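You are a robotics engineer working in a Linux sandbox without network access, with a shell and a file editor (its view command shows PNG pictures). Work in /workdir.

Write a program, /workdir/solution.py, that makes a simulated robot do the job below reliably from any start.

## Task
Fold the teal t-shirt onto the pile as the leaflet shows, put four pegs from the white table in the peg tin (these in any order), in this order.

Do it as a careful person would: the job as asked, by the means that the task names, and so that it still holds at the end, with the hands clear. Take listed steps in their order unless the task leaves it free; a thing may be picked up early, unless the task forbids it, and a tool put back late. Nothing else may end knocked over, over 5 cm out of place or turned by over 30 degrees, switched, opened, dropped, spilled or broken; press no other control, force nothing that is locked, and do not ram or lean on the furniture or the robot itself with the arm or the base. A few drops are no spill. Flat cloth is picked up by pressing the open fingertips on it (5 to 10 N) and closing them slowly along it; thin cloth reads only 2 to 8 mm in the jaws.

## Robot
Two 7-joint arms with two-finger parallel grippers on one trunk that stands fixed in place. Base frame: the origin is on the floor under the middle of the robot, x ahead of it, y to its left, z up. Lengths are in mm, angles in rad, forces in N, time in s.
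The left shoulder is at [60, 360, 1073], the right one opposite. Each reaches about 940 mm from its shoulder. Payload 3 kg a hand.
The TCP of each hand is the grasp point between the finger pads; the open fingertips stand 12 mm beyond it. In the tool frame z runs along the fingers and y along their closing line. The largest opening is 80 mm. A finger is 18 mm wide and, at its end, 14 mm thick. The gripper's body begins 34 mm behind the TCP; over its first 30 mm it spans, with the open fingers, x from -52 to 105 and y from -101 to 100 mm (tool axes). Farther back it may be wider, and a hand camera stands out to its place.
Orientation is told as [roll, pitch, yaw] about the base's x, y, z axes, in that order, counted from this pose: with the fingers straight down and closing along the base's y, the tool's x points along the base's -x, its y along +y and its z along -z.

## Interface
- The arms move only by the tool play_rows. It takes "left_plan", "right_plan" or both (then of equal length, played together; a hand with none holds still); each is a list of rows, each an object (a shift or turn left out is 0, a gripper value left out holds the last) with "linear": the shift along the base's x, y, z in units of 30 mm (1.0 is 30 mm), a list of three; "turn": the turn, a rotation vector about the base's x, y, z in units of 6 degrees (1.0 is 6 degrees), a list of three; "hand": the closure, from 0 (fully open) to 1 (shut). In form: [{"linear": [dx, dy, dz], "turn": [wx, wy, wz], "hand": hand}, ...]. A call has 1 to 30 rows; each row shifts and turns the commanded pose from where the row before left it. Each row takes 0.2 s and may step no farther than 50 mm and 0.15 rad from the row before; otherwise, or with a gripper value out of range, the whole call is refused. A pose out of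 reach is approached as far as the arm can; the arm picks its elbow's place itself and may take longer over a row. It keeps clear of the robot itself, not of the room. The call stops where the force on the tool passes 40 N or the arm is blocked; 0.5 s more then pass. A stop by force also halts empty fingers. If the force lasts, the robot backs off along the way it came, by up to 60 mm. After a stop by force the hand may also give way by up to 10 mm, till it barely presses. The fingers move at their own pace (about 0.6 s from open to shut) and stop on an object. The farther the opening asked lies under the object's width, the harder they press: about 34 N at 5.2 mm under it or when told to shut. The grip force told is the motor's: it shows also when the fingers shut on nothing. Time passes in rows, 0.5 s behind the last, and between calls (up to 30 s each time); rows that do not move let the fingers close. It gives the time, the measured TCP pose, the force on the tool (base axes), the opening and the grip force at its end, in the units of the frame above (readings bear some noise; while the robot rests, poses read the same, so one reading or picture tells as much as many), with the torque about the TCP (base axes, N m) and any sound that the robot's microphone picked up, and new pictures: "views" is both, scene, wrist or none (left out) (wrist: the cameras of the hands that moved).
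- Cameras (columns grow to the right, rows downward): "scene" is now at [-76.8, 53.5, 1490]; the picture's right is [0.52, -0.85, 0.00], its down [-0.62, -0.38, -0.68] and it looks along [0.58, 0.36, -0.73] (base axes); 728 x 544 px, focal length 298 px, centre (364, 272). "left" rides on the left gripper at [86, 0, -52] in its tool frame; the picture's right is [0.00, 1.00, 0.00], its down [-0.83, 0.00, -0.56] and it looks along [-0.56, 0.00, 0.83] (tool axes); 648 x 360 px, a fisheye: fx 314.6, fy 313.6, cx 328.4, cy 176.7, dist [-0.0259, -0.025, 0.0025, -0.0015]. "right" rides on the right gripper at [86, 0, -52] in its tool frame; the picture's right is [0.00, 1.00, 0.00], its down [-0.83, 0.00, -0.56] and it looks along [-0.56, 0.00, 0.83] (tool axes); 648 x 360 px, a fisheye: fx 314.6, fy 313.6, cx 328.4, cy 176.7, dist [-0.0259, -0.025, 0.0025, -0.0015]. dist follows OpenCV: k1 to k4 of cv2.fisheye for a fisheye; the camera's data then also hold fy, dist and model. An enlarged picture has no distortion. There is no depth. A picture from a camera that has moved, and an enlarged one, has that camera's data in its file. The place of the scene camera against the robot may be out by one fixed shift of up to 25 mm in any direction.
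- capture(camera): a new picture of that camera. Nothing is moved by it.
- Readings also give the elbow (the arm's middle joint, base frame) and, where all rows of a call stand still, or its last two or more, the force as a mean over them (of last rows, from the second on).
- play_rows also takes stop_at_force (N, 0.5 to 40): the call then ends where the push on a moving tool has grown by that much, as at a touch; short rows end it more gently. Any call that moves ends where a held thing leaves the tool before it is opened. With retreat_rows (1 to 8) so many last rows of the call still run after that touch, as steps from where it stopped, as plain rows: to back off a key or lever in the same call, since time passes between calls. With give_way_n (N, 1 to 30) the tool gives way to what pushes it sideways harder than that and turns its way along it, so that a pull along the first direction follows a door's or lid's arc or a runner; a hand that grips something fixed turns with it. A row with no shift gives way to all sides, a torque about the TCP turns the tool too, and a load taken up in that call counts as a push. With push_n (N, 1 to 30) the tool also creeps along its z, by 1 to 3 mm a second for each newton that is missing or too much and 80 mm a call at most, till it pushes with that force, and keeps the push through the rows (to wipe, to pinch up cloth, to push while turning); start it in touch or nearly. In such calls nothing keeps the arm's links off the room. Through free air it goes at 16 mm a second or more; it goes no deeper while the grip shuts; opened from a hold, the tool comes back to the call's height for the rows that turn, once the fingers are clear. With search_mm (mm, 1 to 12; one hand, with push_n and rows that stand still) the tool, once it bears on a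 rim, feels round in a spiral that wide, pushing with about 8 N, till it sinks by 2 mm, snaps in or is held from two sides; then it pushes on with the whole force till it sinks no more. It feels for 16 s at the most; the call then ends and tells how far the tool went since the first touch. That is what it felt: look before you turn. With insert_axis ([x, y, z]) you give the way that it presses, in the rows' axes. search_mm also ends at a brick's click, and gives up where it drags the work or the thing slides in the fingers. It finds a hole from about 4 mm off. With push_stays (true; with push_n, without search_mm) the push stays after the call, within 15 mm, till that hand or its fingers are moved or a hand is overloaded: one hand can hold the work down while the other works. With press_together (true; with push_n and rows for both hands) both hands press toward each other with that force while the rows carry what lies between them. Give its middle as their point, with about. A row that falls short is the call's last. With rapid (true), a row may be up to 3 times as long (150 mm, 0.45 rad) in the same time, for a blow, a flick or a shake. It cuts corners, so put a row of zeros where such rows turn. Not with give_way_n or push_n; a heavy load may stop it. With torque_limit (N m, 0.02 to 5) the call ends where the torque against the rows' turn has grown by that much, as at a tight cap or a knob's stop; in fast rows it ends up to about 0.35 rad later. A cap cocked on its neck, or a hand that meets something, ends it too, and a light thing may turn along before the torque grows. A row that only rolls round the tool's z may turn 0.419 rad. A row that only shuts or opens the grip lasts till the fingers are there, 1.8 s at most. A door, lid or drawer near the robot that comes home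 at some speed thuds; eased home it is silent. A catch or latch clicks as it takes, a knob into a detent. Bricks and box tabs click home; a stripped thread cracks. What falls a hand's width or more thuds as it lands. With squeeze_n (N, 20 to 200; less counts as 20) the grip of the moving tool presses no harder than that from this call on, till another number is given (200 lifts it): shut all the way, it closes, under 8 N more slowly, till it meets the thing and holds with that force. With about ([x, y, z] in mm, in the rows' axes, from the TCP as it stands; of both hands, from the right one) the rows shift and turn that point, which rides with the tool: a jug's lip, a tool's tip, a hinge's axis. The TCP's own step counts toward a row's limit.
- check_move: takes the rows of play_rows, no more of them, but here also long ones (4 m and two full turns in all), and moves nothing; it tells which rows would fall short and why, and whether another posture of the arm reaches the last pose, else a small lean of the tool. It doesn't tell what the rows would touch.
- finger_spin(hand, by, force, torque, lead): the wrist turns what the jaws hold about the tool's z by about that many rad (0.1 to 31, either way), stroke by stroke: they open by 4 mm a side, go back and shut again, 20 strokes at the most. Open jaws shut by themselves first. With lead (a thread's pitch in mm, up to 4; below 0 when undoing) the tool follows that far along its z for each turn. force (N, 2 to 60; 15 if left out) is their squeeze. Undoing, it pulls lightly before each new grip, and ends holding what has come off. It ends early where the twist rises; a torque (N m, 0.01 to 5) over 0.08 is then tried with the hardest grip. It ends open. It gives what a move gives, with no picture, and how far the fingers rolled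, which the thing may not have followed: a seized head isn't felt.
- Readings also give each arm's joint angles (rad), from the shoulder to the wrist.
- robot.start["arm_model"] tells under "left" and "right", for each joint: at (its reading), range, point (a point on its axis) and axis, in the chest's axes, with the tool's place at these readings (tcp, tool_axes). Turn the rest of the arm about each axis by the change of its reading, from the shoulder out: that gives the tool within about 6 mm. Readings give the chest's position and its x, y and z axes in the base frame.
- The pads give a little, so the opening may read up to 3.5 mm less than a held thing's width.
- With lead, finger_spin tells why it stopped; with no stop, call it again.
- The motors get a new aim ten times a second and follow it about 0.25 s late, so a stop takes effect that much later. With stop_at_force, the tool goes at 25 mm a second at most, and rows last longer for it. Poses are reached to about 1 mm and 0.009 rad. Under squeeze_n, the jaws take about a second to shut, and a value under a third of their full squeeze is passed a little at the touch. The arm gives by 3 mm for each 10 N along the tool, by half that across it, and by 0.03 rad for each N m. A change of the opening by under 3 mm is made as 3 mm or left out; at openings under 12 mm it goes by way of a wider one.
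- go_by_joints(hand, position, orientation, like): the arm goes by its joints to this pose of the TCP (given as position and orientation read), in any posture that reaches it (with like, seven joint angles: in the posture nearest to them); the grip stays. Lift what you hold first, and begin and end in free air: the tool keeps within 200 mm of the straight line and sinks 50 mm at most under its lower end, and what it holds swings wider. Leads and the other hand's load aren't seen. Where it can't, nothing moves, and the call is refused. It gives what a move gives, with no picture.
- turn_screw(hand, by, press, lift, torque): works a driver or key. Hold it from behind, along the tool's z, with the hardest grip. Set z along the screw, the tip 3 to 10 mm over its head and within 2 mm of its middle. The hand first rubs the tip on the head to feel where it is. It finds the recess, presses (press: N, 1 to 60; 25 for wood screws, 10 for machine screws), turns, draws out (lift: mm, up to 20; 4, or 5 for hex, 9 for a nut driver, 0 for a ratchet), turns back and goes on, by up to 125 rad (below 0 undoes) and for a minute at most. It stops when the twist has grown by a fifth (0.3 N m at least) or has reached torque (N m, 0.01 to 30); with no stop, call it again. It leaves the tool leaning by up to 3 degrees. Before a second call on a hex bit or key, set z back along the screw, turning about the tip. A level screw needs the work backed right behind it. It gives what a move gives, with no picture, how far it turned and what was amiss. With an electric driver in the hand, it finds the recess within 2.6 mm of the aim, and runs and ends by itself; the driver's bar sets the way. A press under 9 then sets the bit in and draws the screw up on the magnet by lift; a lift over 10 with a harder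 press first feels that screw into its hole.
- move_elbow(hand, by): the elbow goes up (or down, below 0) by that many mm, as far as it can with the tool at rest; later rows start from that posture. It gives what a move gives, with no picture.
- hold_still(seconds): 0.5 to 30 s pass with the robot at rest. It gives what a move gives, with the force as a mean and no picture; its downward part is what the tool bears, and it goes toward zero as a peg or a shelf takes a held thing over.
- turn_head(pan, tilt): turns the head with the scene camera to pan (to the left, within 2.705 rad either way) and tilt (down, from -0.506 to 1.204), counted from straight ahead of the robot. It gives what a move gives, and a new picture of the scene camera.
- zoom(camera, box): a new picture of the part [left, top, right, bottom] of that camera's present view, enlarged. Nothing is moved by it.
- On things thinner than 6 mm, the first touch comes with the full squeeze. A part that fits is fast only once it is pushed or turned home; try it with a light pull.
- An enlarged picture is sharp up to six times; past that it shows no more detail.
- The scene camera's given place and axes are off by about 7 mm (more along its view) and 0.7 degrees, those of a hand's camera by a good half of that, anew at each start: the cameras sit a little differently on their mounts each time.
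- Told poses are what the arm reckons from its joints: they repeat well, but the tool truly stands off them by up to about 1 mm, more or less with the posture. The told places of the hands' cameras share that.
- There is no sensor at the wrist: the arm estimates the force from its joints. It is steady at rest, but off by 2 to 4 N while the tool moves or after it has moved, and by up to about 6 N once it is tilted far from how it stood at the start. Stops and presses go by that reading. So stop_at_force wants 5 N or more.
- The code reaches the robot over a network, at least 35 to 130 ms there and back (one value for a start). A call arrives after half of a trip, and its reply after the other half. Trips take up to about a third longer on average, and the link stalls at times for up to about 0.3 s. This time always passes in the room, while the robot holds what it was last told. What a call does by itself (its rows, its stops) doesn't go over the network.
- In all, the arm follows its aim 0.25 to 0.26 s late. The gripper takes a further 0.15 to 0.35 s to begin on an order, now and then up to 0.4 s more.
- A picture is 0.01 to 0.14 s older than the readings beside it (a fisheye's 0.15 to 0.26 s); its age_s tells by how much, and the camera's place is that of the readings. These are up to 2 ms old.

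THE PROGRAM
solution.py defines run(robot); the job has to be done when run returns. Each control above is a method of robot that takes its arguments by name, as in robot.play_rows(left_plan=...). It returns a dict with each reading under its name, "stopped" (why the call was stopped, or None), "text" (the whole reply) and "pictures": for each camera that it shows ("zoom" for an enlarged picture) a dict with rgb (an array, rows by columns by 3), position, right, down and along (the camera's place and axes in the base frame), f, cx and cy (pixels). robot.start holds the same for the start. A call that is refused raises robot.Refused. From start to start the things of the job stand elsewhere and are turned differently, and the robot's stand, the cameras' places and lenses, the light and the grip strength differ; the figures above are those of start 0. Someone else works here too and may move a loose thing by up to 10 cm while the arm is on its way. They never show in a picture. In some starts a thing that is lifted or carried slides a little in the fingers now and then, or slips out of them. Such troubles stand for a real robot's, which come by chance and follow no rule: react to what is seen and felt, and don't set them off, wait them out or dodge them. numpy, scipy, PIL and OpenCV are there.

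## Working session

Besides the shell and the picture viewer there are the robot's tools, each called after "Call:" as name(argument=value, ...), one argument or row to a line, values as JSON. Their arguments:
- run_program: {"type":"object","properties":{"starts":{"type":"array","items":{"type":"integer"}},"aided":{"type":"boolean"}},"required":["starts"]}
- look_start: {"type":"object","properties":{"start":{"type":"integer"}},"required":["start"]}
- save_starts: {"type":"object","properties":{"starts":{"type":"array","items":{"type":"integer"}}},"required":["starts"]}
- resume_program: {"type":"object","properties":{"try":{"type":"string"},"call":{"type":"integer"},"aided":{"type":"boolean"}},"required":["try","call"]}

Start 0 reads:
time: 0.0
left_position: [375.4, 557.2, 1064.2]
left_orientation: [0.0, -0.002, 0.0]
left_ft_force: [0.0, 0.0, 0.0]
left_wrist_torque: [0.0, 0.0, 0.0]
left_opening: 79.9
left_grasp_force: 0.1
left_joint angles: [-0.543, -0.539, -0.016, 2.62, -0.009, 1.059, -0.552]
left_elbow: [-18.9, 314.0, 1386.1]
right_position: [407.8, 50.5, 1094.0]
right_orientation: [0.002, -0.004, 0.002]
right_ft_force: [0.0, 0.0, 0.0]
right_wrist_torque: [0.0, 0.0, 0.0]
right_opening: 79.9
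right_grasp_force: 0.0
right_joint angles: [0.754, -0.047, 0.112, 2.065, 0.003, 1.121, 0.862]
right_elbow: [103.0, -306.8, 1393.0]
chest position: [-0.1, 0.0, 1072.8]
chest axes: [[1.0, 0.0, 0.0], [0.0, 1.0, 0.0], [0.0, 0.0, 1.0]]
head pan, tilt: [0.55, 0.82]
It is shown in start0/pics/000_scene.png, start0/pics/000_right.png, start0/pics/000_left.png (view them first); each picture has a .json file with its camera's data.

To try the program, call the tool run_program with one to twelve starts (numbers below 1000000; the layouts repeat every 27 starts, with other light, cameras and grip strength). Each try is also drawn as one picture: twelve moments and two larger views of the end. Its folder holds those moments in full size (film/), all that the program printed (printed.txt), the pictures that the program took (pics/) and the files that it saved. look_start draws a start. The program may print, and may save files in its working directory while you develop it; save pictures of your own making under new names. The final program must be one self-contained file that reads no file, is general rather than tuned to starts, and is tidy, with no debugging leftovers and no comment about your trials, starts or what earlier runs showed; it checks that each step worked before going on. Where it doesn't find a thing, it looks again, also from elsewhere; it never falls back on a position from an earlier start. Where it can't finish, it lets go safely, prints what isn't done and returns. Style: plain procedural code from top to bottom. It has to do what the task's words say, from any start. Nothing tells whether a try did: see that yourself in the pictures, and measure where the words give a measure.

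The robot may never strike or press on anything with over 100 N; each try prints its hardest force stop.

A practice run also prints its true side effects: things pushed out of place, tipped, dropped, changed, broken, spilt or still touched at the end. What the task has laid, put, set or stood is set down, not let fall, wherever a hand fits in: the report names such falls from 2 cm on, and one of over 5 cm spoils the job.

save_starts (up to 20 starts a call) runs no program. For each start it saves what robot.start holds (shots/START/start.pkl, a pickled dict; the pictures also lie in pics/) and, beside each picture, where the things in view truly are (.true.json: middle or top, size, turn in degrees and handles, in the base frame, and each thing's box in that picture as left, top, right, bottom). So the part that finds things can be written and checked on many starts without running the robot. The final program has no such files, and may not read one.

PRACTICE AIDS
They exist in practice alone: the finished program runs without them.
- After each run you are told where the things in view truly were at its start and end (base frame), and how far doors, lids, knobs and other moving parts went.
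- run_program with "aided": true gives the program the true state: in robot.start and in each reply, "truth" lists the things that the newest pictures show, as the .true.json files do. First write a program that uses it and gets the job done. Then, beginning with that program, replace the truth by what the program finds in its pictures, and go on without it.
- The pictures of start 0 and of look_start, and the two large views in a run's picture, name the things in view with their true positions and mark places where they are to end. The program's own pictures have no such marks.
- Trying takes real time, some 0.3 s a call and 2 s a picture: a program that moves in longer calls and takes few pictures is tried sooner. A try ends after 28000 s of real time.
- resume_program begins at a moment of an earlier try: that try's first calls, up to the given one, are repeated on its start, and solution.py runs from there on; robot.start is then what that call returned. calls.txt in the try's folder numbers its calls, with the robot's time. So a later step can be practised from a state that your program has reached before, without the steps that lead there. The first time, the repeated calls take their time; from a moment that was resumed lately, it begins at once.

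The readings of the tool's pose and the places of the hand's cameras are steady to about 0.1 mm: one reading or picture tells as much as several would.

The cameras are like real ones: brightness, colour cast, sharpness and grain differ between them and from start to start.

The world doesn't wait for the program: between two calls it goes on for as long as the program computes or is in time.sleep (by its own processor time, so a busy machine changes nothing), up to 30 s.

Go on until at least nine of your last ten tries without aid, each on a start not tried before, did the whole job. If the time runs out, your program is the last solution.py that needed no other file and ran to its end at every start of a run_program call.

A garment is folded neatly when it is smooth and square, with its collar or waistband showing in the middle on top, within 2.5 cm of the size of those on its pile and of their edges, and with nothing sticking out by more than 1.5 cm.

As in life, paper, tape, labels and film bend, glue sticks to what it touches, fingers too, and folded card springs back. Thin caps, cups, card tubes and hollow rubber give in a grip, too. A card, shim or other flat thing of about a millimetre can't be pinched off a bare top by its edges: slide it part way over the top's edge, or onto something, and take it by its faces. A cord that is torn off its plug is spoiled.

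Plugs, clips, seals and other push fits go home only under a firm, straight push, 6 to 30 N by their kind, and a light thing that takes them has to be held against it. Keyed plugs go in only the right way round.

```bash
cd /workdir; ls -laR . | head -50; cat start0/pics/*.json; nproc; free -g; python3 -V; pip list 2>/dev/null
```

```text
.:
total 16
drwxr-xr-x  4 agent agent 4096 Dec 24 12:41 .
drwxr-xr-x 22 root  root  4096 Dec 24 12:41 ..
drwxr-xr-x  2 agent agent 4096 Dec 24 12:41 pics
drwxr-xr-x  3 agent agent 4096 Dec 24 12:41 start0

./pics:
total 8
drwxr-xr-x 2 agent agent 4096 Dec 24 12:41 .
drwxr-xr-x 4 agent agent 4096 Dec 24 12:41 ..

./start0:
total 12
drwxr-xr-x 3 agent agent 4096 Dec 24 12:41 .
drwxr-xr-x 4 agent agent 4096 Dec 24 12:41 ..
drwxr-xr-x 2 agent agent 4096 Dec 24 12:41 pics

./start0/pics:
total 1180
drwxr-xr-x 2 agent agent   4096 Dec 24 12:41 .
drwxr-xr-x 3 agent agent   4096 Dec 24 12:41 ..
-rw-r--r-- 1 agent agent    271 Jan  1  1970 000_left.json
-rw-r--r-- 1 agent agent 317528 Jan  1  1970 000_left.png
-rw-r--r-- 1 agent agent    267 Jan  1  1970 000_right.json
-rw-r--r-- 1 agent agent 305105 Jan  1  1970 000_right.png
-rw-r--r-- 1 agent agent    195 Jan  1  1970 000_scene.json
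-rw-r--r-- 1 agent agent 557347 Jan  1  1970 000_scene.png
{"position": [289.2, 558.0, 1115.6], "right": [-0.0001, 1.0, 0.0023], "down": [0.8267, -0.0012, 0.5626], "along": [0.5626, 0.0019, -0.8267], "f": 314.6, "cx": 328.4, "cy": 176.7, "fy": 313.6, "dist": [-0.0259, -0.025, 0.0025, -0.0015], "model": "fisheye", "age_s": 0.179}{"position": [321.9, 48.6, 1145.5], "right": [-0.0015, 1.0, 0.003], "down": [0.8258, -0.0004, 0.564], "along": [0.564, 0.0033, -0.8258], "f": 314.6, "cx": 328.4, "cy": 176.7, "fy": 313.6, "dist": [-0.0259, -0.025, 0.0025, -0.0015], "model": "fisheye", "age_s": 0.186}{"position": [-76.8, 53.5, 1490.0], "right": [0.5228, -0.8525, 0.0], "down": [-0.6234, -0.3823, -0.6821], "along": [0.5814, 0.3566, -0.7313], "f": 297.5, "cx": 364.0, "cy": 272.0, "age_s": 0.039}2
               total        used        free      shared  buff/cache   available
Mem:               3           0           3           0           0           3
Swap:              0           0           0
Python 3.13.15
```

View /workdir/start0/pics/000_scene.png

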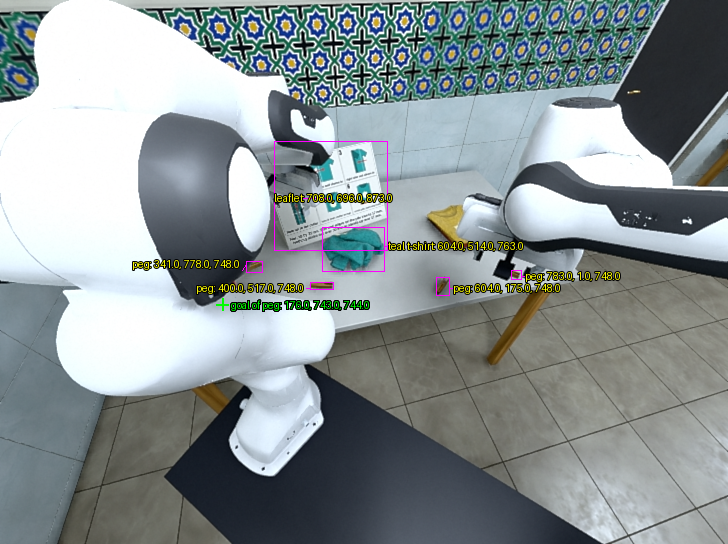

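View /workdir/start0/pics/000_left.png

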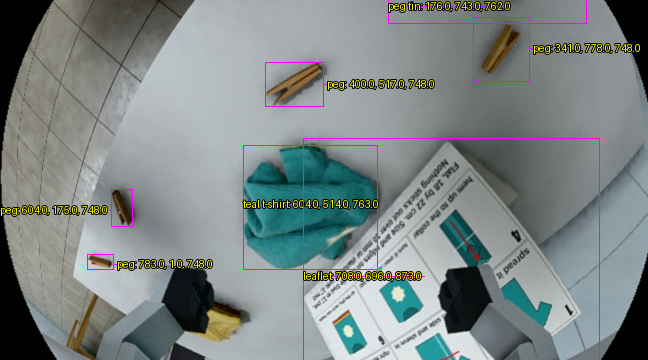

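View /workdir/start0/pics/000_right.png

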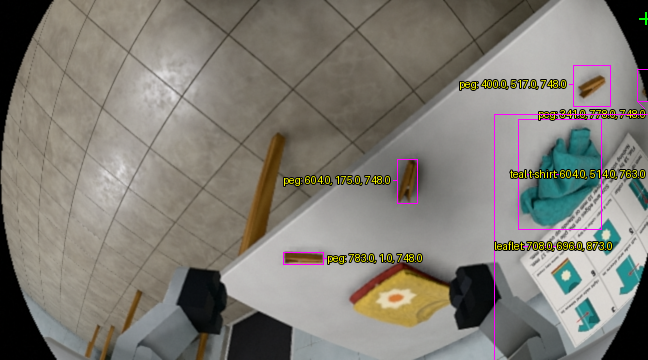

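Call:
save_starts(
  starts=[0,1,2,3,4,5,6,7,8,9,10,11,12,13],
)

```text
shots/0: start.pkl, pics/000_scene.true.json, pics/000_right.true.json, pics/000_left.true.json
shots/1: start.pkl, pics/000_scene.true.json, pics/000_right.true.json, pics/000_left.true.json
shots/2: start.pkl, pics/000_scene.true.json, pics/000_right.true.json, pics/000_left.true.json
shots/3: start.pkl, pics/000_scene.true.json, pics/000_right.true.json, pics/000_left.true.json
shots/4: start.pkl, pics/000_scene.true.json, pics/000_right.true.json, pics/000_left.true.json
shots/5: start.pkl, pics/000_scene.true.json, pics/000_right.true.json, pics/000_left.true.json
shots/6: start.pkl, pics/000_scene.true.json, pics/000_right.true.json, pics/000_left.true.json
shots/7: start.pkl, pics/000_scene.true.json, pics/000_right.true.json, pics/000_left.true.json
shots/8: start.pkl, pics/000_scene.true.json, pics/000_right.true.json, pics/000_left.true.json
shots/9: start.pkl, pics/000_scene.true.json, pics/000_right.true.json, pics/000_left.true.json
shots/10: start.pkl, pics/000_scene.true.json, pics/000_right.true.json, pics/000_left.true.json
shots/11: start.pkl, pics/000_scene.true.json, pics/000_right.true.json, pics/000_left.true.json
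shots/12: start.pkl, pics/000_scene.true.json, pics/000_right.true.json, pics/000_left.true.json
shots/13: start.pkl, pics/000_scene.true.json, pics/000_right.true.json, pics/000_left.true.json
```

```bash
cd /workdir; ls -R . | head -60; python3 -c "
import numpy, scipy, cv2, PIL; print(numpy.__version__, scipy.__version__, cv2.__version__, PIL.__version__)"; python3 -c "import matplotlib; print(matplotlib.__version__)"; python3 -c "help('modules')" 2>/dev/null | tail -80; which gcc g++ cc
```

```text
.:
pics
shots
start0

./pics:

./shots:
0
1
10
11
12
13
2
3
4
5
6
7
8
9

./shots/0:
pics
start.pkl

./shots/0/pics:
000_left.json
000_left.png
000_left.true.json
000_right.json
000_right.png
000_right.true.json
000_scene.json
000_scene.png
000_scene.true.json

./shots/1:
pics
start.pkl

./shots/1/pics:
000_left.json
000_left.png
000_left.true.json
000_right.json
000_right.png
000_right.true.json
000_scene.json
000_scene.png
000_scene.true.json

./shots/10:
pics
start.pkl

./shots/10/pics:
000_left.json
000_left.png
2.3.5 1.16.1 4.12.0 12.3.0
__future__          _string             fileinput           resource
__hello__           _strptime           fnmatch             rlcompleter
__phello__          _struct             fractions           robot_link
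_abc                _suggestions        fsspec              runpy
_aix_support        _symtable           ftplib              sched
_android_support    _sysconfig          functools           scipy
_apple_support      _sysconfigdata__linux_x86_64-linux-gnu gc                  secrets
_ast                _testbuffer         genericpath         select
_asyncio            _testcapi           getopt              selectors
_bisect             _testclinic         getpass             shelve
_blake2             _testclinic_limited gettext             shlex
_bz2                _testexternalinspection glfw                shutil
_codecs             _testimportmultiple glob                signal
_codecs_cn          _testinternalcapi   graphlib            site
_codecs_hk          _testlimitedcapi    grp                 smtplib
_codecs_iso2022     _testmultiphase     gzip                socket
_codecs_jp          _testsinglephase    hashlib             socketserver
_codecs_kr          _thread             heapq               sqlite3
_codecs_tw          _threading_local    hmac                sre_compile
_collections        _tokenize           html                sre_constants
_collections_abc    _tracemalloc        http                sre_parse
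_colorize           _typing             idlelib             ssl
_compat_pickle      _uuid               imaplib             stat
_compression        _warnings           importlib           statistics
_contextvars        _weakref            importlib_resources string
_csv                _weakrefset         inspect             stringprep
_ctypes             _xxtestfuzz         io                  struct
_ctypes_test        _zoneinfo           ipaddress           subprocess
_curses             abc                 itertools           symtable
_curses_panel       absl                json                sys
_datetime           antigravity         keyword             sysconfig
_dbm                argparse            linecache           syslog
_decimal            array               locale              tabnanny
_elementtree        ast                 logging             tarfile
_functools          asyncio             lzma                tempfile
_gdbm               atexit              mailbox             termios
_hashlib            base64              marshal             test
_heapq              bdb                 math                textwrap
_imp                binascii            mimetypes           this
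_interpchannels     bisect              mmap                threading
_interpqueues       builtins            modulefinder        time
_interpreters       bz2                 mujoco              timeit
_io                 cProfile            multiprocessing     tkinter
_ios_support        calendar            netrc               token
_json               cmath               ntpath              tokenize
_locale             cmd                 nturl2path          tomllib
_lsprof             code                numbers             trace
_lzma               codecs              numpy               traceback
_markupbase         codeop              opcode              tracemalloc
_md5                collections         operator            tty
_multibytecodec     colorsys            optparse            turtle
_multiprocessing    compileall          os                  turtledemo
_opcode             concurrent          pathlib             types
_opcode_metadata    configparser        pdb                 typing
_operator           contextlib          pickle              typing_extensions
_osx_support        contextvars         pickletools         unicodedata
_pickle             copy                pkgutil             unittest
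_posixshmem         copyreg             platform            urllib
_posixsubprocess    csv                 plistlib            uuid
_py_abc             ctypes              poplib              venv
_pydatetime         curses              posix               warnings
_pydecimal          cv2                 posixpath           wave
_pyio               dataclasses         pprint              weakref
_pylong             datetime            profile             webbrowser
_pyrepl             dbm                 pstats              wsgiref
_queue              decimal             pty                 xml
_random             difflib             pwd                 xmlrpc
_sha1               dis                 py_compile          xxlimited
_sha2               doctest             pyclbr              xxlimited_35
_sha3               email               pydoc               xxsubtype
_signal             encodings           pydoc_data          zipapp
_sitebuiltins       ensurepip           pyexpat             zipfile
_socket             enum                queue               zipimport
_sqlite3            errno               quopri              zipp
_sre                etils               random              zlib
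_ssl                faulthandler        re                  zoneinfo

Enter any module name to get more help.  Or, type "modules spam" to search
for modules whose name or summary contain the string "spam".
Traceback (most recent call last):
  File "<string>", line 1, in <module>
    import matplotlib; print(matplotlib.__version__)
    ^^^^^^^^^^^^^^^^^
ModuleNotFoundError: No module named 'matplotlib'
which: no gcc in (/usr/local/sbin:/usr/local/bin:/usr/sbin:/usr/bin:/sbin:/bin)
which: no g++ in (/usr/local/sbin:/usr/local/bin:/usr/sbin:/usr/bin:/sbin:/bin)
which: no cc in (/usr/local/sbin:/usr/local/bin:/usr/sbin:/usr/bin:/sbin:/bin)
```

Call:
save_starts(
  starts=[14,15,16,17,18,19,20,21,22,23,24,25,26],
)

```text
shots/14: start.pkl, pics/000_scene.true.json, pics/000_right.true.json, pics/000_left.true.json
shots/15: start.pkl, pics/000_scene.true.json, pics/000_right.true.json, pics/000_left.true.json
shots/16: start.pkl, pics/000_scene.true.json, pics/000_right.true.json, pics/000_left.true.json
shots/17: start.pkl, pics/000_scene.true.json, pics/000_right.true.json, pics/000_left.true.json
shots/18: start.pkl, pics/000_scene.true.json, pics/000_right.true.json, pics/000_left.true.json
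shots/19: start.pkl, pics/000_scene.true.json, pics/000_right.true.json, pics/000_left.true.json
shots/20: start.pkl, pics/000_scene.true.json, pics/000_right.true.json, pics/000_left.true.json
shots/21: start.pkl, pics/000_scene.true.json, pics/000_right.true.json, pics/000_left.true.json
shots/22: start.pkl, pics/000_scene.true.json, pics/000_right.true.json, pics/000_left.true.json
shots/23: start.pkl, pics/000_scene.true.json, pics/000_right.true.json, pics/000_left.true.json
shots/24: start.pkl, pics/000_scene.true.json, pics/000_right.true.json, pics/000_left.true.json
shots/25: start.pkl, pics/000_scene.true.json, pics/000_right.true.json, pics/000_left.true.json
shots/26: start.pkl, pics/000_scene.true.json, pics/000_right.true.json, pics/000_left.true.json
```

```bash
cd /workdir; cat shots/0/pics/000_left.true.json; echo; cat shots/0/pics/000_scene.true.json; python3 -c "
import pickle
d=pickle.load(open('shots/0/start.pkl','rb'))
for k,v in d.items():
    if k=='pictures':
        for c,p in v.items(): print(c,{a:(b if a!='rgb' else b.shape) for a,b in p.items()})
    else: print(k,':',v)
"
```

```text
{"time_s": 0.0, "things": [{"name": "teal t-shirt", "centre": [604.0, 514.0, 763.0], "corners": [[696.0, 581.0, 741.0], [548.0, 621.0, 759.0], [494.0, 494.0, 751.0], [651.0, 419.0, 741.0]], "top_z": 808.0, "own_corners": [[576.0, 502.0, 751.0], [572.0, 481.0, 741.0], [661.0, 475.0, 741.0], [503.0, 543.0, 741.0]], "lies_open": 0.22, "neck": [641.0, 565.0, 742.0], "box": [243, 145, 377, 269]}, {"name": "peg", "centre": [400.0, 517.0, 748.0], "size": [74.0, 18.0, 16.0], "yaw": -57.0, "tilt": 0, "foot_top_z": [740.0, 756.0], "box": [265, 62, 323, 106]}, {"name": "peg tin inside", "top": [176.0, 743.0, 744.0], "size": [124.0, 104.0], "yaw": 58.0}, {"name": "peg", "centre":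 [341.0, 778.0, 748.0], "size": [74.0, 18.0, 16.0], "yaw": 151.0, "tilt": 0, "foot_top_z": [740.0, 756.0], "box": [473, 17, 529, 81]}, {"name": "peg", "centre": [783.0, 1.0, 748.0], "size": [74.0, 18.0, 16.0], "yaw": -92.0, "tilt": 0, "foot_top_z": [740.0, 756.0], "box": [87, 254, 113, 269]}, {"name": "peg", "centre": [604.0, 175.0, 748.0], "size": [74.0, 18.0, 16.0], "yaw": -4.0, "tilt": 0, "foot_top_z": [740.0, 756.0], "box": [111, 189, 132, 226]}, {"name": "peg tin", "centre": [176.0, 743.0, 762.0], "size": [140.0, 120.0, 45.0], "yaw": 58.0, "tilt": 0, "foot_top_z": [740.0, 785.0], "box": [388, -149, 586, 23]}, {"name": "leaflet", "centre": [708.0, 696.0, 873.0], "size": [420.0, 193.0, 265.0], "yaw": -31.0, "tilt": 0, "foot_top_z": [740.0, 1005.0], "box": [303, 138, 599, 411]}]}
{"time_s": 0.0, "things": [{"name": "teal t-shirt", "centre": [604.0, 514.0, 763.0], "corners": [[696.0, 581.0, 741.0], [548.0, 621.0, 759.0], [494.0, 494.0, 751.0], [651.0, 419.0, 741.0]], "top_z": 808.0, "own_corners": [[576.0, 502.0, 751.0], [572.0, 481.0, 741.0], [661.0, 475.0, 741.0], [503.0, 543.0, 741.0]], "lies_open": 0.22, "neck": [641.0, 565.0, 742.0], "box": [322, 227, 384, 271]}, {"name": "peg", "centre": [400.0, 517.0, 748.0], "size": [74.0, 18.0, 16.0], "yaw": -57.0, "tilt": 0, "foot_top_z": [740.0, 756.0], "box": [310, 282, 333, 289]}, {"name": "peg tin inside", "top": [176.0, 743.0, 744.0], "size": [124.0, 104.0], "yaw": 58.0}, {"name": "peg", "centre": [341.0, 778.0, 748.0], "size": [74.0, 18.0, 16.0], "yaw": 151.0, "tilt": 0, "foot_top_z": [740.0, 756.0], "box": [246, 261, 262, 272]}, {"name": "peg", "centre": [783.0, 1.0, 748.0], "size": [74.0, 18.0, 16.0], "yaw": -92.0, "tilt": 0, "foot_top_z": [740.0, 756.0], "box": [511, 270, 521, 279]}, {"name": "peg", "centre": [604.0,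 175.0, 748.0], "size": [74.0, 18.0, 16.0], "yaw": -4.0, "tilt": 0, "foot_top_z": [740.0, 756.0], "box": [436, 277, 449, 295]}, {"name": "peg tin", "centre": [176.0, 743.0, 762.0], "size": [140.0, 120.0, 45.0], "yaw": 58.0, "tilt": 0, "foot_top_z": [740.0, 785.0]}, {"name": "leaflet", "centre": [708.0, 696.0, 873.0], "size": [420.0, 193.0, 265.0], "yaw": -31.0, "tilt": 0, "foot_top_z": [740.0, 1005.0], "box": [274, 141, 387, 250]}]}stopped : None
text : time: 0.0
left_position: [375.4, 557.2, 1064.2]
left_orientation: [0.0, -0.002, 0.0]
left_ft_force: [0.0, 0.0, 0.0]
left_wrist_torque: [0.0, 0.0, 0.0]
left_opening: 79.9
left_grasp_force: 0.1
left_joint angles: [-0.543, -0.539, -0.016, 2.62, -0.009, 1.059, -0.552]
left_elbow: [-18.9, 314.0, 1386.1]
right_position: [407.8, 50.5, 1094.0]
right_orientation: [0.002, -0.004, 0.002]
right_ft_force: [0.0, 0.0, 0.0]
right_wrist_torque: [0.0, 0.0, 0.0]
right_opening: 79.9
right_grasp_force: 0.0
right_joint angles: [0.754, -0.047, 0.112, 2.065, 0.003, 1.121, 0.862]
right_elbow: [103.0, -306.8, 1393.0]
chest position: [-0.1, 0.0, 1072.8]
chest axes: [[1.0, 0.0, 0.0], [0.0, 1.0, 0.0], [0.0, 0.0, 1.0]]
head pan, tilt: [0.55, 0.82]
time : 0.0
left_position : [375.4, 557.2, 1064.2]
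left_orientation : [0.0, -0.002, 0.0]
left_ft_force : [0.0, 0.0, 0.0]
left_wrist_torque : [0.0, 0.0, 0.0]
left_opening : 79.9
left_grasp_force : 0.1
left_joint angles : [-0.543, -0.539, -0.016, 2.62, -0.009, 1.059, -0.552]
left_elbow : [-18.9, 314.0, 1386.1]
right_position : [407.8, 50.5, 1094.0]
right_orientation : [0.002, -0.004, 0.002]
right_ft_force : [0.0, 0.0, 0.0]
right_wrist_torque : [0.0, 0.0, 0.0]
right_opening : 79.9
right_grasp_force : 0.0
right_joint angles : [0.754, -0.047, 0.112, 2.065, 0.003, 1.121, 0.862]
right_elbow : [103.0, -306.8, 1393.0]
chest position : [-0.1, 0.0, 1072.8]
chest axes : [[1.0, 0.0, 0.0], [0.0, 1.0, 0.0], [0.0, 0.0, 1.0]]
head pan, tilt : [0.55, 0.82]
scene {'position': array([ -76.8,   53.5, 1490. ]), 'right': array([ 0.5228, -0.8525,  0.    ]), 'down': array([-0.6234, -0.3823, -0.6821]), 'along': array([ 0.5814,  0.3566, -0.7313]), 'f': 297.5, 'cx': 364.0, 'cy': 272.0, 'age_s': 0.039, 'rgb': (544, 728, 3)}
right {'position': array([ 321.9,   48.6, 1145.5]), 'right': array([-0.0015,  1.    ,  0.003 ]), 'down': array([ 8.258e-01, -4.000e-04,  5.640e-01]), 'along': array([ 0.564 ,  0.0033, -0.8258]), 'f': 314.6, 'cx': 328.4, 'cy': 176.7, 'fy': 313.6, 'dist': array([-0.0259, -0.025 ,  0.0025, -0.0015]), 'model': 'fisheye', 'age_s': 0.186, 'rgb': (360, 648, 3)}
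left {'position': array([ 289.2,  558. , 1115.6]), 'right': array([-1.0e-04,  1.0e+00,  2.3e-03]), 'down': array([ 0.8267, -0.0012,  0.5626]), 'along': array([ 0.5626,  0.0019, -0.8267]), 'f': 314.6, 'cx': 328.4, 'cy': 176.7, 'fy': 313.6, 'dist': array([-0.0259, -0.025 ,  0.0025, -0.0015]), 'model': 'fisheye', 'age_s': 0.179, 'rgb': (360, 648, 3)}
arm_model : {'left': {'at': [-0.5428, -0.53966, -0.01553, 2.62044, -0.00855, 1.05994, -0.5517], 'range': [[-2.86234, 2.86234], [-1.72788, 1.72788], [-2.86234, 2.86234], [0.10472, 3.03687], [-2.86234, 2.86234], [-0.57596, 3.12414], [-3.64774, 2.07694]], 'point': [[60.0, 360.0, 0.0], [60.0, 360.0, 0.0], [-79.0, 276.1, 271.1], [-19.1, 313.8, 313.5], [300.2, 511.2, 198.0], [300.2, 511.2, 198.0], [375.2, 557.3, 91.1]], 'axis': [[0.0, 0.0, -1.0], [-0.5165, 0.8563, 0.0], [0.44, 0.2654, -0.8579], [-0.5279, 0.8493, -0.008], [-0.7433, -0.4574, 0.4882], [-0.5243, 0.8515, -0.0004], [-0.0009, -0.0001, 1.0]], 'slides': [False, False, False, False, False, False, False], 'tcp': [375.3, 557.3, -8.9], 'tool_axes': [[-1.0, -0.0003, -0.0009], [-0.0003, 1.0, 0.0001], [0.0009, 0.0001, -1.0]]}, 'right': {'at': [0.75381, -0.04712, 0.11205, 2.06507, 0.00419, 1.12085, 0.86167], 'range': [[-2.86234, 2.86234], [-1.72788, 1.72788], [-2.86234, 2.86234], [0.10472, 3.03687], [-2.86234, 2.86234], [-0.57596, 3.12414], [-3.64774, 2.07694]], 'point': [[60.0, -360.0, 0.0], [60.0, -360.0, 0.0], [49.1, -370.2, 315.6], [102.5, -307.4, 319.5], [350.4, -16.9, 227.8], [350.4, -16.9, 227.8], [407.9, 50.1, 121.0]], 'axis': [[0.0, 0.0, 1.0], [-0.6845, 0.7291, 0.0], [-0.0344, -0.0323, 0.9989], [-0.7616, 0.6481, -0.0053], [0.5861, 0.6852, -0.4325], [-0.7604, 0.6495, -0.0015], [0.0029, 0.0011, -1.0]], 'slides': [False, False, False, False, False, False, False], 'tcp': [408.1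, 50.2, 21.0], 'tool_axes': [[-1.0, -0.0022, -0.0029], [-0.0022, 1.0, 0.0011], [0.0029, 0.0011, -1.0]]}}
```

```bash
cd /workdir; python3 -c "
import json,glob,pickle
for s in range(27):
    th={}
    for c in ['scene','left','right']:
        for t in json.load(open(f'shots/{s}/pics/000_{c}.true.json'))['things']:
            k=(t['name'],tuple(t.get('centre',t.get('top'))))
            th[k]=t
    d=pickle.load(open(f'shots/{s}/start.pkl','rb'))
    print('==',s,d['head pan, tilt'],d['left_position'],d['right_position'], d['chest position'])
    for k in sorted(th):
        t=th[k]
        if 'inside' in k[0]: continue
        print('   ',k,t.get('yaw',''),t.get('size',''),t.get('lies_open',''),t.get('top_z',''))
"
python3 -c "
from PIL import Image
for g in range(3):
    W=Image.new('RGB',(728*3,544*3))
    for i in range(9):
        W.paste(Image.open(f'shots/{g*9+i}/pics/000_scene.png'),(728*(i%3),544*(i//3)))
    W.save(f'/tmp/m{g}.png')
"
```

```text
== 0 [0.55, 0.82] [375.4, 557.2, 1064.2] [407.8, 50.5, 1094.0] [-0.1, 0.0, 1072.8]
    ('leaflet', (708.0, 696.0, 873.0)) -31.0 [420.0, 193.0, 265.0]  
    ('peg', (341.0, 778.0, 748.0)) 151.0 [74.0, 18.0, 16.0]  
    ('peg', (400.0, 517.0, 748.0)) -57.0 [74.0, 18.0, 16.0]  
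    ('peg', (604.0, 175.0, 748.0)) -4.0 [74.0, 18.0, 16.0]  
    ('peg', (783.0, 1.0, 748.0)) -92.0 [74.0, 18.0, 16.0]  
    ('peg tin', (176.0, 743.0, 762.0)) 58.0 [140.0, 120.0, 45.0]  
    ('teal t-shirt', (604.0, 514.0, 763.0))   0.22 808.0
== 1 [-0.131, 0.824] [553.3, 260.7, 1062.1] [557.1, -224.7, 1040.4] [0.3, 0.1, 1073.1]
    ('folded red t-shirt', (641.0, -351.0, 750.0)) -103.0 [189.0, 229.0, 21.0]  
    ('folded yellow t-shirt', (645.0, -339.0, 771.0)) -101.0 [189.0, 229.0, 21.0]  
    ('peg', (484.0, -655.0, 748.0)) 176.0 [74.0, 18.0, 16.0]  
    ('peg', (526.0, 206.0, 748.0)) -7.0 [74.0, 18.0, 16.0]  
    ('peg', (587.0, -147.0, 748.0)) -152.0 [74.0, 18.0, 16.0]  
    ('peg', (642.0, 486.0, 748.0)) 3.0 [74.0, 18.0, 16.0]  
    ('teal t-shirt', (620.0, 13.0, 763.0))   0.22 808.0
== 2 [-0.077, 0.806] [617.3, 159.0, 994.9] [551.8, -247.5, 1078.9] [-0.0, 0.1, 1073.0]
    ('folded red t-shirt', (775.0, -420.0, 750.0)) -125.0 [189.0, 229.0, 21.0]  
    ('folded yellow t-shirt', (782.0, -418.0, 771.0)) -122.0 [189.0, 229.0, 21.0]  
    ('peg', (529.0, -646.0, 748.0)) 30.0 [74.0, 18.0, 16.0]  
    ('peg', (540.0, 223.0, 748.0)) -169.0 [74.0, 18.0, 16.0]  
    ('peg', (609.0, 521.0, 748.0)) -126.0 [74.0, 18.0, 16.0]  
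    ('peg', (752.0, -691.0, 748.0)) 36.0 [74.0, 18.0, 16.0]  
    ('peg tin', (806.0, 178.0, 762.0)) -22.0 [140.0, 120.0, 45.0]  
    ('teal t-shirt', (666.0, -84.0, 763.0))   0.23 808.0
== 3 [0.319, 0.607] [491.0, 324.3, 1054.7] [664.5, -216.8, 1078.4] [-0.0, -0.1, 1073.0]
    ('folded red t-shirt', (635.0, -440.0, 750.0)) -109.0 [189.0, 229.0, 21.0]  
    ('folded yellow t-shirt', (640.0, -432.0, 771.0)) -106.0 [189.0, 229.0, 21.0]  
    ('leaflet', (999.0, -143.0, 873.0)) -88.0 [420.0, 193.0, 265.0]  
    ('peg', (496.0, -105.0, 748.0)) -82.0 [74.0, 18.0, 16.0]  
    ('peg', (538.0, 247.0, 748.0)) 112.0 [74.0, 18.0, 16.0]  
    ('peg', (599.0, -276.0, 748.0)) 164.0 [74.0, 18.0, 16.0]  
    ('peg', (641.0, 416.0, 748.0)) -99.0 [74.0, 18.0, 16.0]  
    ('teal t-shirt', (702.0, -48.0, 763.0))   0.22 808.0
== 4 [-0.138, 0.859] [643.2, 232.3, 1038.9] [560.5, -187.2, 1041.6] [-0.1, -0.1, 1073.0]
    ('folded red t-shirt', (619.0, -451.0, 750.0)) -93.0 [189.0, 229.0, 21.0]  
    ('folded yellow t-shirt', (620.0, -441.0, 771.0)) -90.0 [189.0, 229.0, 21.0]  
    ('peg', (441.0, -687.0, 748.0)) -12.0 [74.0, 18.0, 16.0]  
    ('peg', (453.0, -266.0, 748.0)) -146.0 [74.0, 18.0, 16.0]  
    ('peg', (504.0, 290.0, 748.0)) 93.0 [74.0, 18.0, 16.0]  
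    ('peg', (548.0, 400.0, 748.0)) -118.0 [74.0, 18.0, 16.0]  
    ('peg tin', (717.0, 497.0, 762.0)) 167.0 [140.0, 120.0, 45.0]  
    ('teal t-shirt', (570.0, -30.0, 763.0))   0.22 808.0
== 5 [-0.051, 0.819] [541.6, 217.2, 1066.1] [523.1, -234.4, 1027.6] [0.0, -0.1, 1072.9]
    ('folded red t-shirt', (671.0, -393.0, 750.0)) -114.0 [189.0, 229.0, 21.0]  
    ('folded yellow t-shirt', (677.0, -390.0, 771.0)) -112.0 [189.0, 229.0, 21.0]  
    ('peg', (449.0, -481.0, 748.0)) 51.0 [74.0, 18.0, 16.0]  
    ('peg', (495.0, 120.0, 748.0)) 58.0 [74.0, 18.0, 16.0]  
    ('peg', (555.0, -198.0, 748.0)) -35.0 [74.0, 18.0, 16.0]  
    ('peg', (693.0, 130.0, 748.0)) -152.0 [74.0, 18.0, 16.0]  
    ('teal t-shirt', (587.0, 81.0, 764.0))   0.22 808.0
== 6 [0.038, 0.782] [577.3, 241.2, 1031.6] [492.5, -172.9, 1063.8] [0.1, 0.0, 1073.0]
    ('peg', (556.0, 301.0, 748.0)) -26.0 [74.0, 18.0, 16.0]  
    ('peg', (578.0, -267.0, 748.0)) 132.0 [74.0, 18.0, 16.0]  
    ('peg', (732.0, 445.0, 748.0)) 172.0 [74.0, 18.0, 16.0]  
    ('peg', (752.0, -311.0, 748.0)) -145.0 [74.0, 18.0, 16.0]  
    ('peg tin', (774.0, 179.0, 762.0)) -20.0 [140.0, 120.0, 45.0]  
    ('teal t-shirt', (730.0, -107.0, 763.0))   0.22 808.0
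== 7 [-0.075, 0.836] [514.3, 263.6, 1093.9] [623.8, -148.0, 1037.0] [-0.0, -0.0, 1073.0]
    ('folded red t-shirt', (667.0, -321.0, 750.0)) -78.0 [189.0, 229.0, 21.0]  
    ('folded yellow t-shirt', (665.0, -319.0, 771.0)) -76.0 [189.0, 229.0, 21.0]  
    ('leaflet', (963.0, -13.0, 873.0)) -82.0 [420.0, 193.0, 265.0]  
    ('peg', (450.0, -228.0, 748.0)) 154.0 [74.0, 18.0, 16.0]  
    ('peg', (510.0, -486.0, 748.0)) -9.0 [74.0, 18.0, 16.0]  
    ('peg', (539.0, 265.0, 748.0)) 53.0 [74.0, 18.0, 16.0]  
    ('peg', (642.0, 470.0, 748.0)) -162.0 [74.0, 18.0, 16.0]  
    ('teal t-shirt', (654.0, 48.0, 763.0))   0.22 808.0
== 8 [-0.202, 0.787] [577.0, 162.9, 1034.0] [471.3, -380.9, 1077.6] [-0.0, -0.1, 1073.1]
    ('peg', (503.0, -676.0, 748.0)) -70.0 [74.0, 18.0, 16.0]  
    ('peg', (536.0, -392.0, 748.0)) -94.0 [74.0, 18.0, 16.0]  
    ('peg', (699.0, 354.0, 748.0)) 60.0 [74.0, 18.0, 16.0]  
    ('peg', (765.0, -46.0, 748.0)) 65.0 [74.0, 18.0, 16.0]  
    ('peg tin', (794.0, 183.0, 762.0)) -6.0 [140.0, 120.0, 45.0]  
    ('teal t-shirt', (664.0, -200.0, 763.0))   0.22 808.0
== 9 [-0.108, 0.831] [618.4, 205.9, 1092.5] [561.8, -323.7, 1011.3] [0.2, 0.1, 1073.1]
    ('folded red t-shirt', (725.0, -522.0, 750.0)) -118.0 [189.0, 229.0, 21.0]  
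    ('folded yellow t-shirt', (731.0, -520.0, 771.0)) -115.0 [189.0, 229.0, 21.0]  
    ('peg', (485.0, -524.0, 748.0)) 94.0 [74.0, 18.0, 16.0]  
    ('peg', (526.0, -2.0, 748.0)) -145.0 [74.0, 18.0, 16.0]  
    ('peg', (547.0, 198.0, 748.0)) 180.0 [74.0, 18.0, 16.0]  
    ('peg', (595.0, -326.0, 748.0)) 176.0 [74.0, 18.0, 16.0]  
    ('peg tin', (517.0, 355.0, 762.0)) -172.0 [140.0, 120.0, 45.0]  
    ('teal t-shirt', (611.0, -169.0, 763.0))   0.22 808.0
== 10 [0.033, 0.85] [536.0, 232.6, 1090.4] [558.3, -120.4, 1012.6] [-0.2, 0.0, 1073.0]
    ('folded red t-shirt', (726.0, -403.0, 750.0)) -97.0 [189.0, 229.0, 21.0]  
    ('folded yellow t-shirt', (728.0, -390.0, 771.0)) -95.0 [189.0, 229.0, 21.0]  
    ('peg', (480.0, 295.0, 748.0)) -29.0 [74.0, 18.0, 16.0]  
    ('peg', (498.0, -87.0, 748.0)) 31.0 [74.0, 18.0, 16.0]  
    ('peg', (654.0, -150.0, 748.0)) -174.0 [74.0, 18.0, 16.0]  
    ('peg', (669.0, 159.0, 748.0)) -167.0 [74.0, 18.0, 16.0]  
    ('peg tin', (807.0, 218.0, 762.0)) -4.0 [140.0, 120.0, 45.0]  
    ('teal t-shirt', (620.0, 13.0, 763.0))   0.22 808.0
== 11 [0.178, 0.806] [521.2, 287.6, 1018.7] [650.5, -145.5, 1025.4] [-0.1, 0.1, 1073.0]
    ('folded yellow t-shirt', (713.0, -487.0, 771.0)) -63.0 [189.0, 229.0, 21.0]  
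    ('leaflet', (975.0, -73.0, 873.0)) -81.0 [420.0, 193.0, 265.0]  
    ('peg', (450.0, 269.0, 748.0)) -116.0 [74.0, 18.0, 16.0]  
    ('peg', (494.0, 436.0, 748.0)) 81.0 [74.0, 18.0, 16.0]  
    ('peg', (522.0, -263.0, 748.0)) 162.0 [74.0, 18.0, 16.0]  
    ('peg', (763.0, -168.0, 748.0)) 105.0 [74.0, 18.0, 16.0]  
    ('peg tin', (873.0, 356.0, 762.0)) -145.0 [140.0, 120.0, 45.0]  
    ('teal t-shirt', (610.0, -9.0, 763.0))   0.23 808.0
== 12 [0.021, 0.763] [538.7, 183.6, 1040.7] [459.1, -248.0, 1021.1] [-0.1, 0.1, 1073.1]
    ('folded red t-shirt', (761.0, -347.0, 750.0)) -119.0 [189.0, 229.0, 21.0]  
    ('folded yellow t-shirt', (767.0, -345.0, 771.0)) -117.0 [189.0, 229.0, 21.0]  
    ('peg', (596.0, 175.0, 748.0)) -109.0 [74.0, 18.0, 16.0]  
    ('peg', (599.0, -34.0, 748.0)) 85.0 [74.0, 18.0, 16.0]  
    ('peg', (659.0, -585.0, 748.0)) 27.0 [74.0, 18.0, 16.0]  
    ('peg', (799.0, -536.0, 748.0)) 90.0 [74.0, 18.0, 16.0]  
    ('teal t-shirt', (779.0, -60.0, 763.0))   0.22 808.0
== 13 [-0.106, 0.841] [490.3, 351.3, 1015.9] [631.2, -132.3, 1090.2] [-0.0, 0.0, 1072.8]
    ('folded red t-shirt', (621.0, -375.0, 750.0)) -85.0 [189.0, 229.0, 21.0]  
    ('folded yellow t-shirt', (619.0, -372.0, 771.0)) -82.0 [189.0, 229.0, 21.0]  
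    ('leaflet', (903.0, -48.0, 873.0)) -87.0 [420.0, 193.0, 265.0]  
    ('peg', (473.0, 431.0, 748.0)) 121.0 [74.0, 18.0, 16.0]  
    ('peg', (515.0, -191.0, 748.0)) -159.0 [74.0, 18.0, 16.0]  
    ('peg', (568.0, -638.0, 748.0)) 177.0 [74.0, 18.0, 16.0]  
    ('peg', (685.0, 508.0, 748.0)) -30.0 [74.0, 18.0, 16.0]  
    ('teal t-shirt', (646.0, -5.0, 763.0))   0.22 808.0
== 14 [-0.079, 0.77] [540.3, 339.7, 1034.4] [648.8, -126.7, 1082.7] [-0.0, -0.0, 1073.0]
    ('folded red t-shirt', (775.0, -324.0, 750.0)) -91.0 [189.0, 229.0, 21.0]  
    ('folded yellow t-shirt', (776.0, -316.0, 771.0)) -89.0 [189.0, 229.0, 21.0]  
    ('leaflet', (932.0, 94.0, 873.0)) -92.0 [420.0, 193.0, 265.0]  
    ('peg', (483.0, -610.0, 748.0)) -93.0 [74.0, 18.0, 16.0]  
    ('peg', (561.0, 358.0, 748.0)) 149.0 [74.0, 18.0, 16.0]  
    ('peg', (585.0, -426.0, 748.0)) -21.0 [74.0, 18.0, 16.0]  
    ('peg', (634.0, 528.0, 748.0)) -64.0 [74.0, 18.0, 16.0]  
    ('teal t-shirt', (686.0, 42.0, 763.0))   0.23 808.0
== 15 [0.559, 0.689] [455.9, 518.4, 1030.5] [626.0, 16.1, 1071.2] [0.1, 0.0, 1073.0]
    ('folded red t-shirt', (573.0, -281.0, 750.0)) -116.0 [189.0, 229.0, 21.0]  
    ('folded yellow t-shirt', (579.0, -279.0, 771.0)) -113.0 [189.0, 229.0, 21.0]  
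    ('leaflet', (987.0, 49.0, 873.0)) -83.0 [420.0, 193.0, 265.0]  
    ('peg', (499.0, -72.0, 748.0)) 6.0 [74.0, 18.0, 16.0]  
    ('peg', (508.0, 299.0, 748.0)) -60.0 [74.0, 18.0, 16.0]  
    ('peg', (622.0, 398.0, 748.0)) 137.0 [74.0, 18.0, 16.0]  
    ('peg', (714.0, -20.0, 748.0)) 135.0 [74.0, 18.0, 16.0]  
    ('peg tin', (543.0, 709.0, 762.0)) -94.0 [140.0, 120.0, 45.0]  
    ('teal t-shirt', (586.0, 115.0, 763.0))   0.22 808.0
== 16 [-0.147, 0.831] [465.6, 222.3, 996.4] [604.9, -250.5, 1012.7] [-0.1, -0.1, 1073.0]
    ('folded red t-shirt', (669.0, -475.0, 750.0)) -66.0 [189.0, 229.0, 21.0]  
    ('folded yellow t-shirt', (667.0, -464.0, 771.0)) -63.0 [189.0, 229.0, 21.0]  
    ('leaflet', (915.0, -17.0, 873.0)) -89.0 [420.0, 193.0, 265.0]  
    ('peg', (536.0, -655.0, 748.0)) 88.0 [74.0, 18.0, 16.0]  
    ('peg', (583.0, 337.0, 748.0)) -89.0 [74.0, 18.0, 16.0]  
    ('peg', (592.0, 190.0, 748.0)) -26.0 [74.0, 18.0, 16.0]  
    ('peg', (638.0, -215.0, 748.0)) 179.0 [74.0, 18.0, 16.0]  
    ('teal t-shirt', (570.0, -31.0, 763.0))   0.22 808.0
== 17 [-0.051, 0.801] [598.1, 259.6, 1098.6] [477.6, -212.4, 1091.3] [0.0, 0.2, 1073.0]
    ('peg', (502.0, -26.0, 748.0)) -93.0 [74.0, 18.0, 16.0]  
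    ('peg', (619.0, -360.0, 748.0)) -179.0 [74.0, 18.0, 16.0]  
    ('peg', (691.0, -286.0, 748.0)) -102.0 [74.0, 18.0, 16.0]  
    ('peg', (785.0, 173.0, 748.0)) 162.0 [74.0, 18.0, 16.0]  
    ('peg tin', (786.0, 402.0, 762.0)) -89.0 [140.0, 120.0, 45.0]  
    ('teal t-shirt', (715.0, -99.0, 763.0))   0.22 808.0
== 18 [0.058, 0.679] [482.2, 246.5, 1025.2] [513.3, -171.9, 1074.3] [0.1, 0.2, 1072.9]
    ('folded red t-shirt', (734.0, -332.0, 750.0)) -98.0 [189.0, 229.0, 21.0]  
    ('folded yellow t-shirt', (736.0, -319.0, 771.0)) -95.0 [189.0, 229.0, 21.0]  
    ('peg', (463.0, 531.0, 748.0)) -79.0 [74.0, 18.0, 16.0]  
    ('peg', (610.0, 158.0, 748.0)) 4.0 [74.0, 18.0, 16.0]  
    ('peg', (636.0, -517.0, 748.0)) -142.0 [74.0, 18.0, 16.0]  
    ('peg', (681.0, -166.0, 748.0)) -13.0 [74.0, 18.0, 16.0]  
    ('teal t-shirt', (667.0, 35.0, 763.0))   0.22 808.0
== 19 [0.04, 0.78] [411.5, 314.3, 1008.5] [552.7, -140.2, 1055.8] [-0.1, -0.1, 1073.0]
    ('folded red t-shirt', (743.0, -286.0, 750.0)) -123.0 [189.0, 229.0, 21.0]  
    ('folded yellow t-shirt', (750.0, -284.0, 771.0)) -120.0 [189.0, 229.0, 21.0]  
    ('peg', (507.0, -423.0, 748.0)) -50.0 [74.0, 18.0, 16.0]  
    ('peg', (526.0, 577.0, 748.0)) -66.0 [74.0, 18.0, 16.0]  
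    ('peg', (575.0, -510.0, 748.0)) -128.0 [74.0, 18.0, 16.0]  
    ('peg', (642.0, 319.0, 748.0)) -103.0 [74.0, 18.0, 16.0]  
    ('teal t-shirt', (617.0, 45.0, 763.0))   0.23 808.0
== 20 [0.058, 0.848] [510.3, 384.2, 1090.8] [479.2, -73.5, 1038.1] [-0.0, 0.1, 1073.0]
    ('folded red t-shirt', (588.0, -287.0, 750.0)) -97.0 [189.0, 229.0, 21.0]  
    ('folded yellow t-shirt', (591.0, -275.0, 771.0)) -95.0 [189.0, 229.0, 21.0]  
    ('peg', (424.0, -43.0, 748.0)) -66.0 [74.0, 18.0, 16.0]  
    ('peg', (465.0, 186.0, 748.0)) 63.0 [74.0, 18.0, 16.0]  
    ('peg', (529.0, -508.0, 748.0)) 32.0 [74.0, 18.0, 16.0]  
    ('peg', (539.0, 376.0, 748.0)) -60.0 [74.0, 18.0, 16.0]  
    ('peg tin', (507.0, 644.0, 762.0)) 97.0 [140.0, 120.0, 45.0]  
    ('teal t-shirt', (621.0, 136.0, 763.0))   0.22 808.0
== 21 [-0.056, 0.764] [473.5, 216.5, 1002.3] [562.4, -133.6, 1061.4] [-0.0, 0.1, 1072.8]
    ('folded red t-shirt', (595.0, -390.0, 750.0)) -100.0 [189.0, 229.0, 21.0]  
    ('folded yellow t-shirt', (597.0, -376.0, 771.0)) -97.0 [189.0, 229.0, 21.0]  
    ('peg', (453.0, -555.0, 748.0)) 120.0 [74.0, 18.0, 16.0]  
    ('peg', (558.0, 483.0, 748.0)) 38.0 [74.0, 18.0, 16.0]  
    ('peg', (680.0, -194.0, 748.0)) 178.0 [74.0, 18.0, 16.0]  
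    ('peg', (680.0, 155.0, 748.0)) 24.0 [74.0, 18.0, 16.0]  
    ('teal t-shirt', (635.0, 18.0, 763.0))   0.22 808.0
== 22 [0.141, 0.771] [519.9, 342.0, 1061.7] [651.0, -193.0, 1065.5] [-0.0, -0.0, 1073.0]
    ('folded red t-shirt', (670.0, -401.0, 750.0)) -102.0 [189.0, 229.0, 21.0]  
    ('folded yellow t-shirt', (673.0, -387.0, 771.0)) -99.0 [189.0, 229.0, 21.0]  
    ('peg', (575.0, -222.0, 748.0)) 38.0 [74.0, 18.0, 16.0]  
    ('peg', (626.0, 201.0, 748.0)) -60.0 [74.0, 18.0, 16.0]  
    ('peg', (628.0, -95.0, 748.0)) 161.0 [74.0, 18.0, 16.0]  
    ('peg', (781.0, 287.0, 748.0)) -39.0 [74.0, 18.0, 16.0]  
    ('teal t-shirt', (649.0, 30.0, 763.0))   0.22 808.0
== 23 [-0.084, 0.752] [624.4, 285.2, 1022.7] [558.0, -313.7, 1069.5] [-0.2, -0.1, 1073.1]
    ('folded red t-shirt', (755.0, -540.0, 750.0)) -84.0 [189.0, 229.0, 21.0]  
    ('folded yellow t-shirt', (753.0, -537.0, 771.0)) -82.0 [189.0, 229.0, 21.0]  
    ('peg', (572.0, -588.0, 748.0)) 47.0 [74.0, 18.0, 16.0]  
    ('peg', (650.0, 3.0, 748.0)) -29.0 [74.0, 18.0, 16.0]  
    ('peg', (679.0, 412.0, 748.0)) 103.0 [74.0, 18.0, 16.0]  
    ('peg', (713.0, -241.0, 748.0)) -17.0 [74.0, 18.0, 16.0]  
    ('peg tin', (893.0, 335.0, 762.0)) -98.0 [140.0, 120.0, 45.0]  
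    ('teal t-shirt', (710.0, -154.0, 763.0))   0.22 809.0
== 24 [-0.098, 0.871] [520.4, 224.8, 1016.4] [594.8, -272.5, 1049.8] [0.0, -0.0, 1073.0]
    ('folded red t-shirt', (655.0, -267.0, 750.0)) -83.0 [189.0, 229.0, 21.0]  
    ('folded yellow t-shirt', (653.0, -265.0, 771.0)) -81.0 [189.0, 229.0, 21.0]  
    ('peg', (465.0, 381.0, 748.0)) -45.0 [74.0, 18.0, 16.0]  
    ('peg', (472.0, -464.0, 748.0)) -60.0 [74.0, 18.0, 16.0]  
    ('peg', (481.0, 134.0, 748.0)) -179.0 [74.0, 18.0, 16.0]  
    ('peg', (638.0, -488.0, 748.0)) 150.0 [74.0, 18.0, 16.0]  
    ('peg tin', (733.0, 256.0, 762.0)) -54.0 [140.0, 120.0, 45.0]  
    ('teal t-shirt', (652.0, -8.0, 763.0))   0.22 808.0
== 25 [-0.408, 0.829] [409.2, -33.8, 1062.6] [458.2, -491.8, 1008.6] [-0.0, -0.1, 1073.1]
    ('folded red t-shirt', (541.0, -686.0, 750.0)) -95.0 [189.0, 229.0, 21.0]  
    ('folded yellow t-shirt', (542.0, -676.0, 771.0)) -92.0 [189.0, 229.0, 21.0]  
    ('peg', (381.0, -888.0, 748.0)) -110.0 [74.0, 18.0, 16.0]  
    ('peg', (463.0, -436.0, 748.0)) 134.0 [74.0, 18.0, 16.0]  
    ('peg', (677.0, 167.0, 748.0)) -160.0 [74.0, 18.0, 16.0]  
    ('peg', (723.0, -223.0, 748.0)) 70.0 [74.0, 18.0, 16.0]  
    ('teal t-shirt', (541.0, -311.0, 763.0))   0.22 808.0
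== 26 [0.087, 0.644] [467.5, 370.0, 1076.2] [522.0, -119.8, 1005.3] [0.0, 0.1, 1072.9]
    ('folded red t-shirt', (633.0, -344.0, 750.0)) -66.0 [189.0, 229.0, 21.0]  
    ('folded yellow t-shirt', (631.0, -333.0, 771.0)) -63.0 [189.0, 229.0, 21.0]  
    ('peg', (494.0, 176.0, 748.0)) -27.0 [74.0, 18.0, 16.0]  
    ('peg', (529.0, 56.0, 748.0)) -118.0 [74.0, 18.0, 16.0]  
    ('peg', (530.0, 495.0, 748.0)) -120.0 [74.0, 18.0, 16.0]  
    ('peg', (687.0, -144.0, 748.0)) 41.0 [74.0, 18.0, 16.0]  
    ('peg tin', (717.0, 414.0, 762.0)) 137.0 [140.0, 120.0, 45.0]  
    ('teal t-shirt', (701.0, 129.0, 763.0))   0.22 808.0
```

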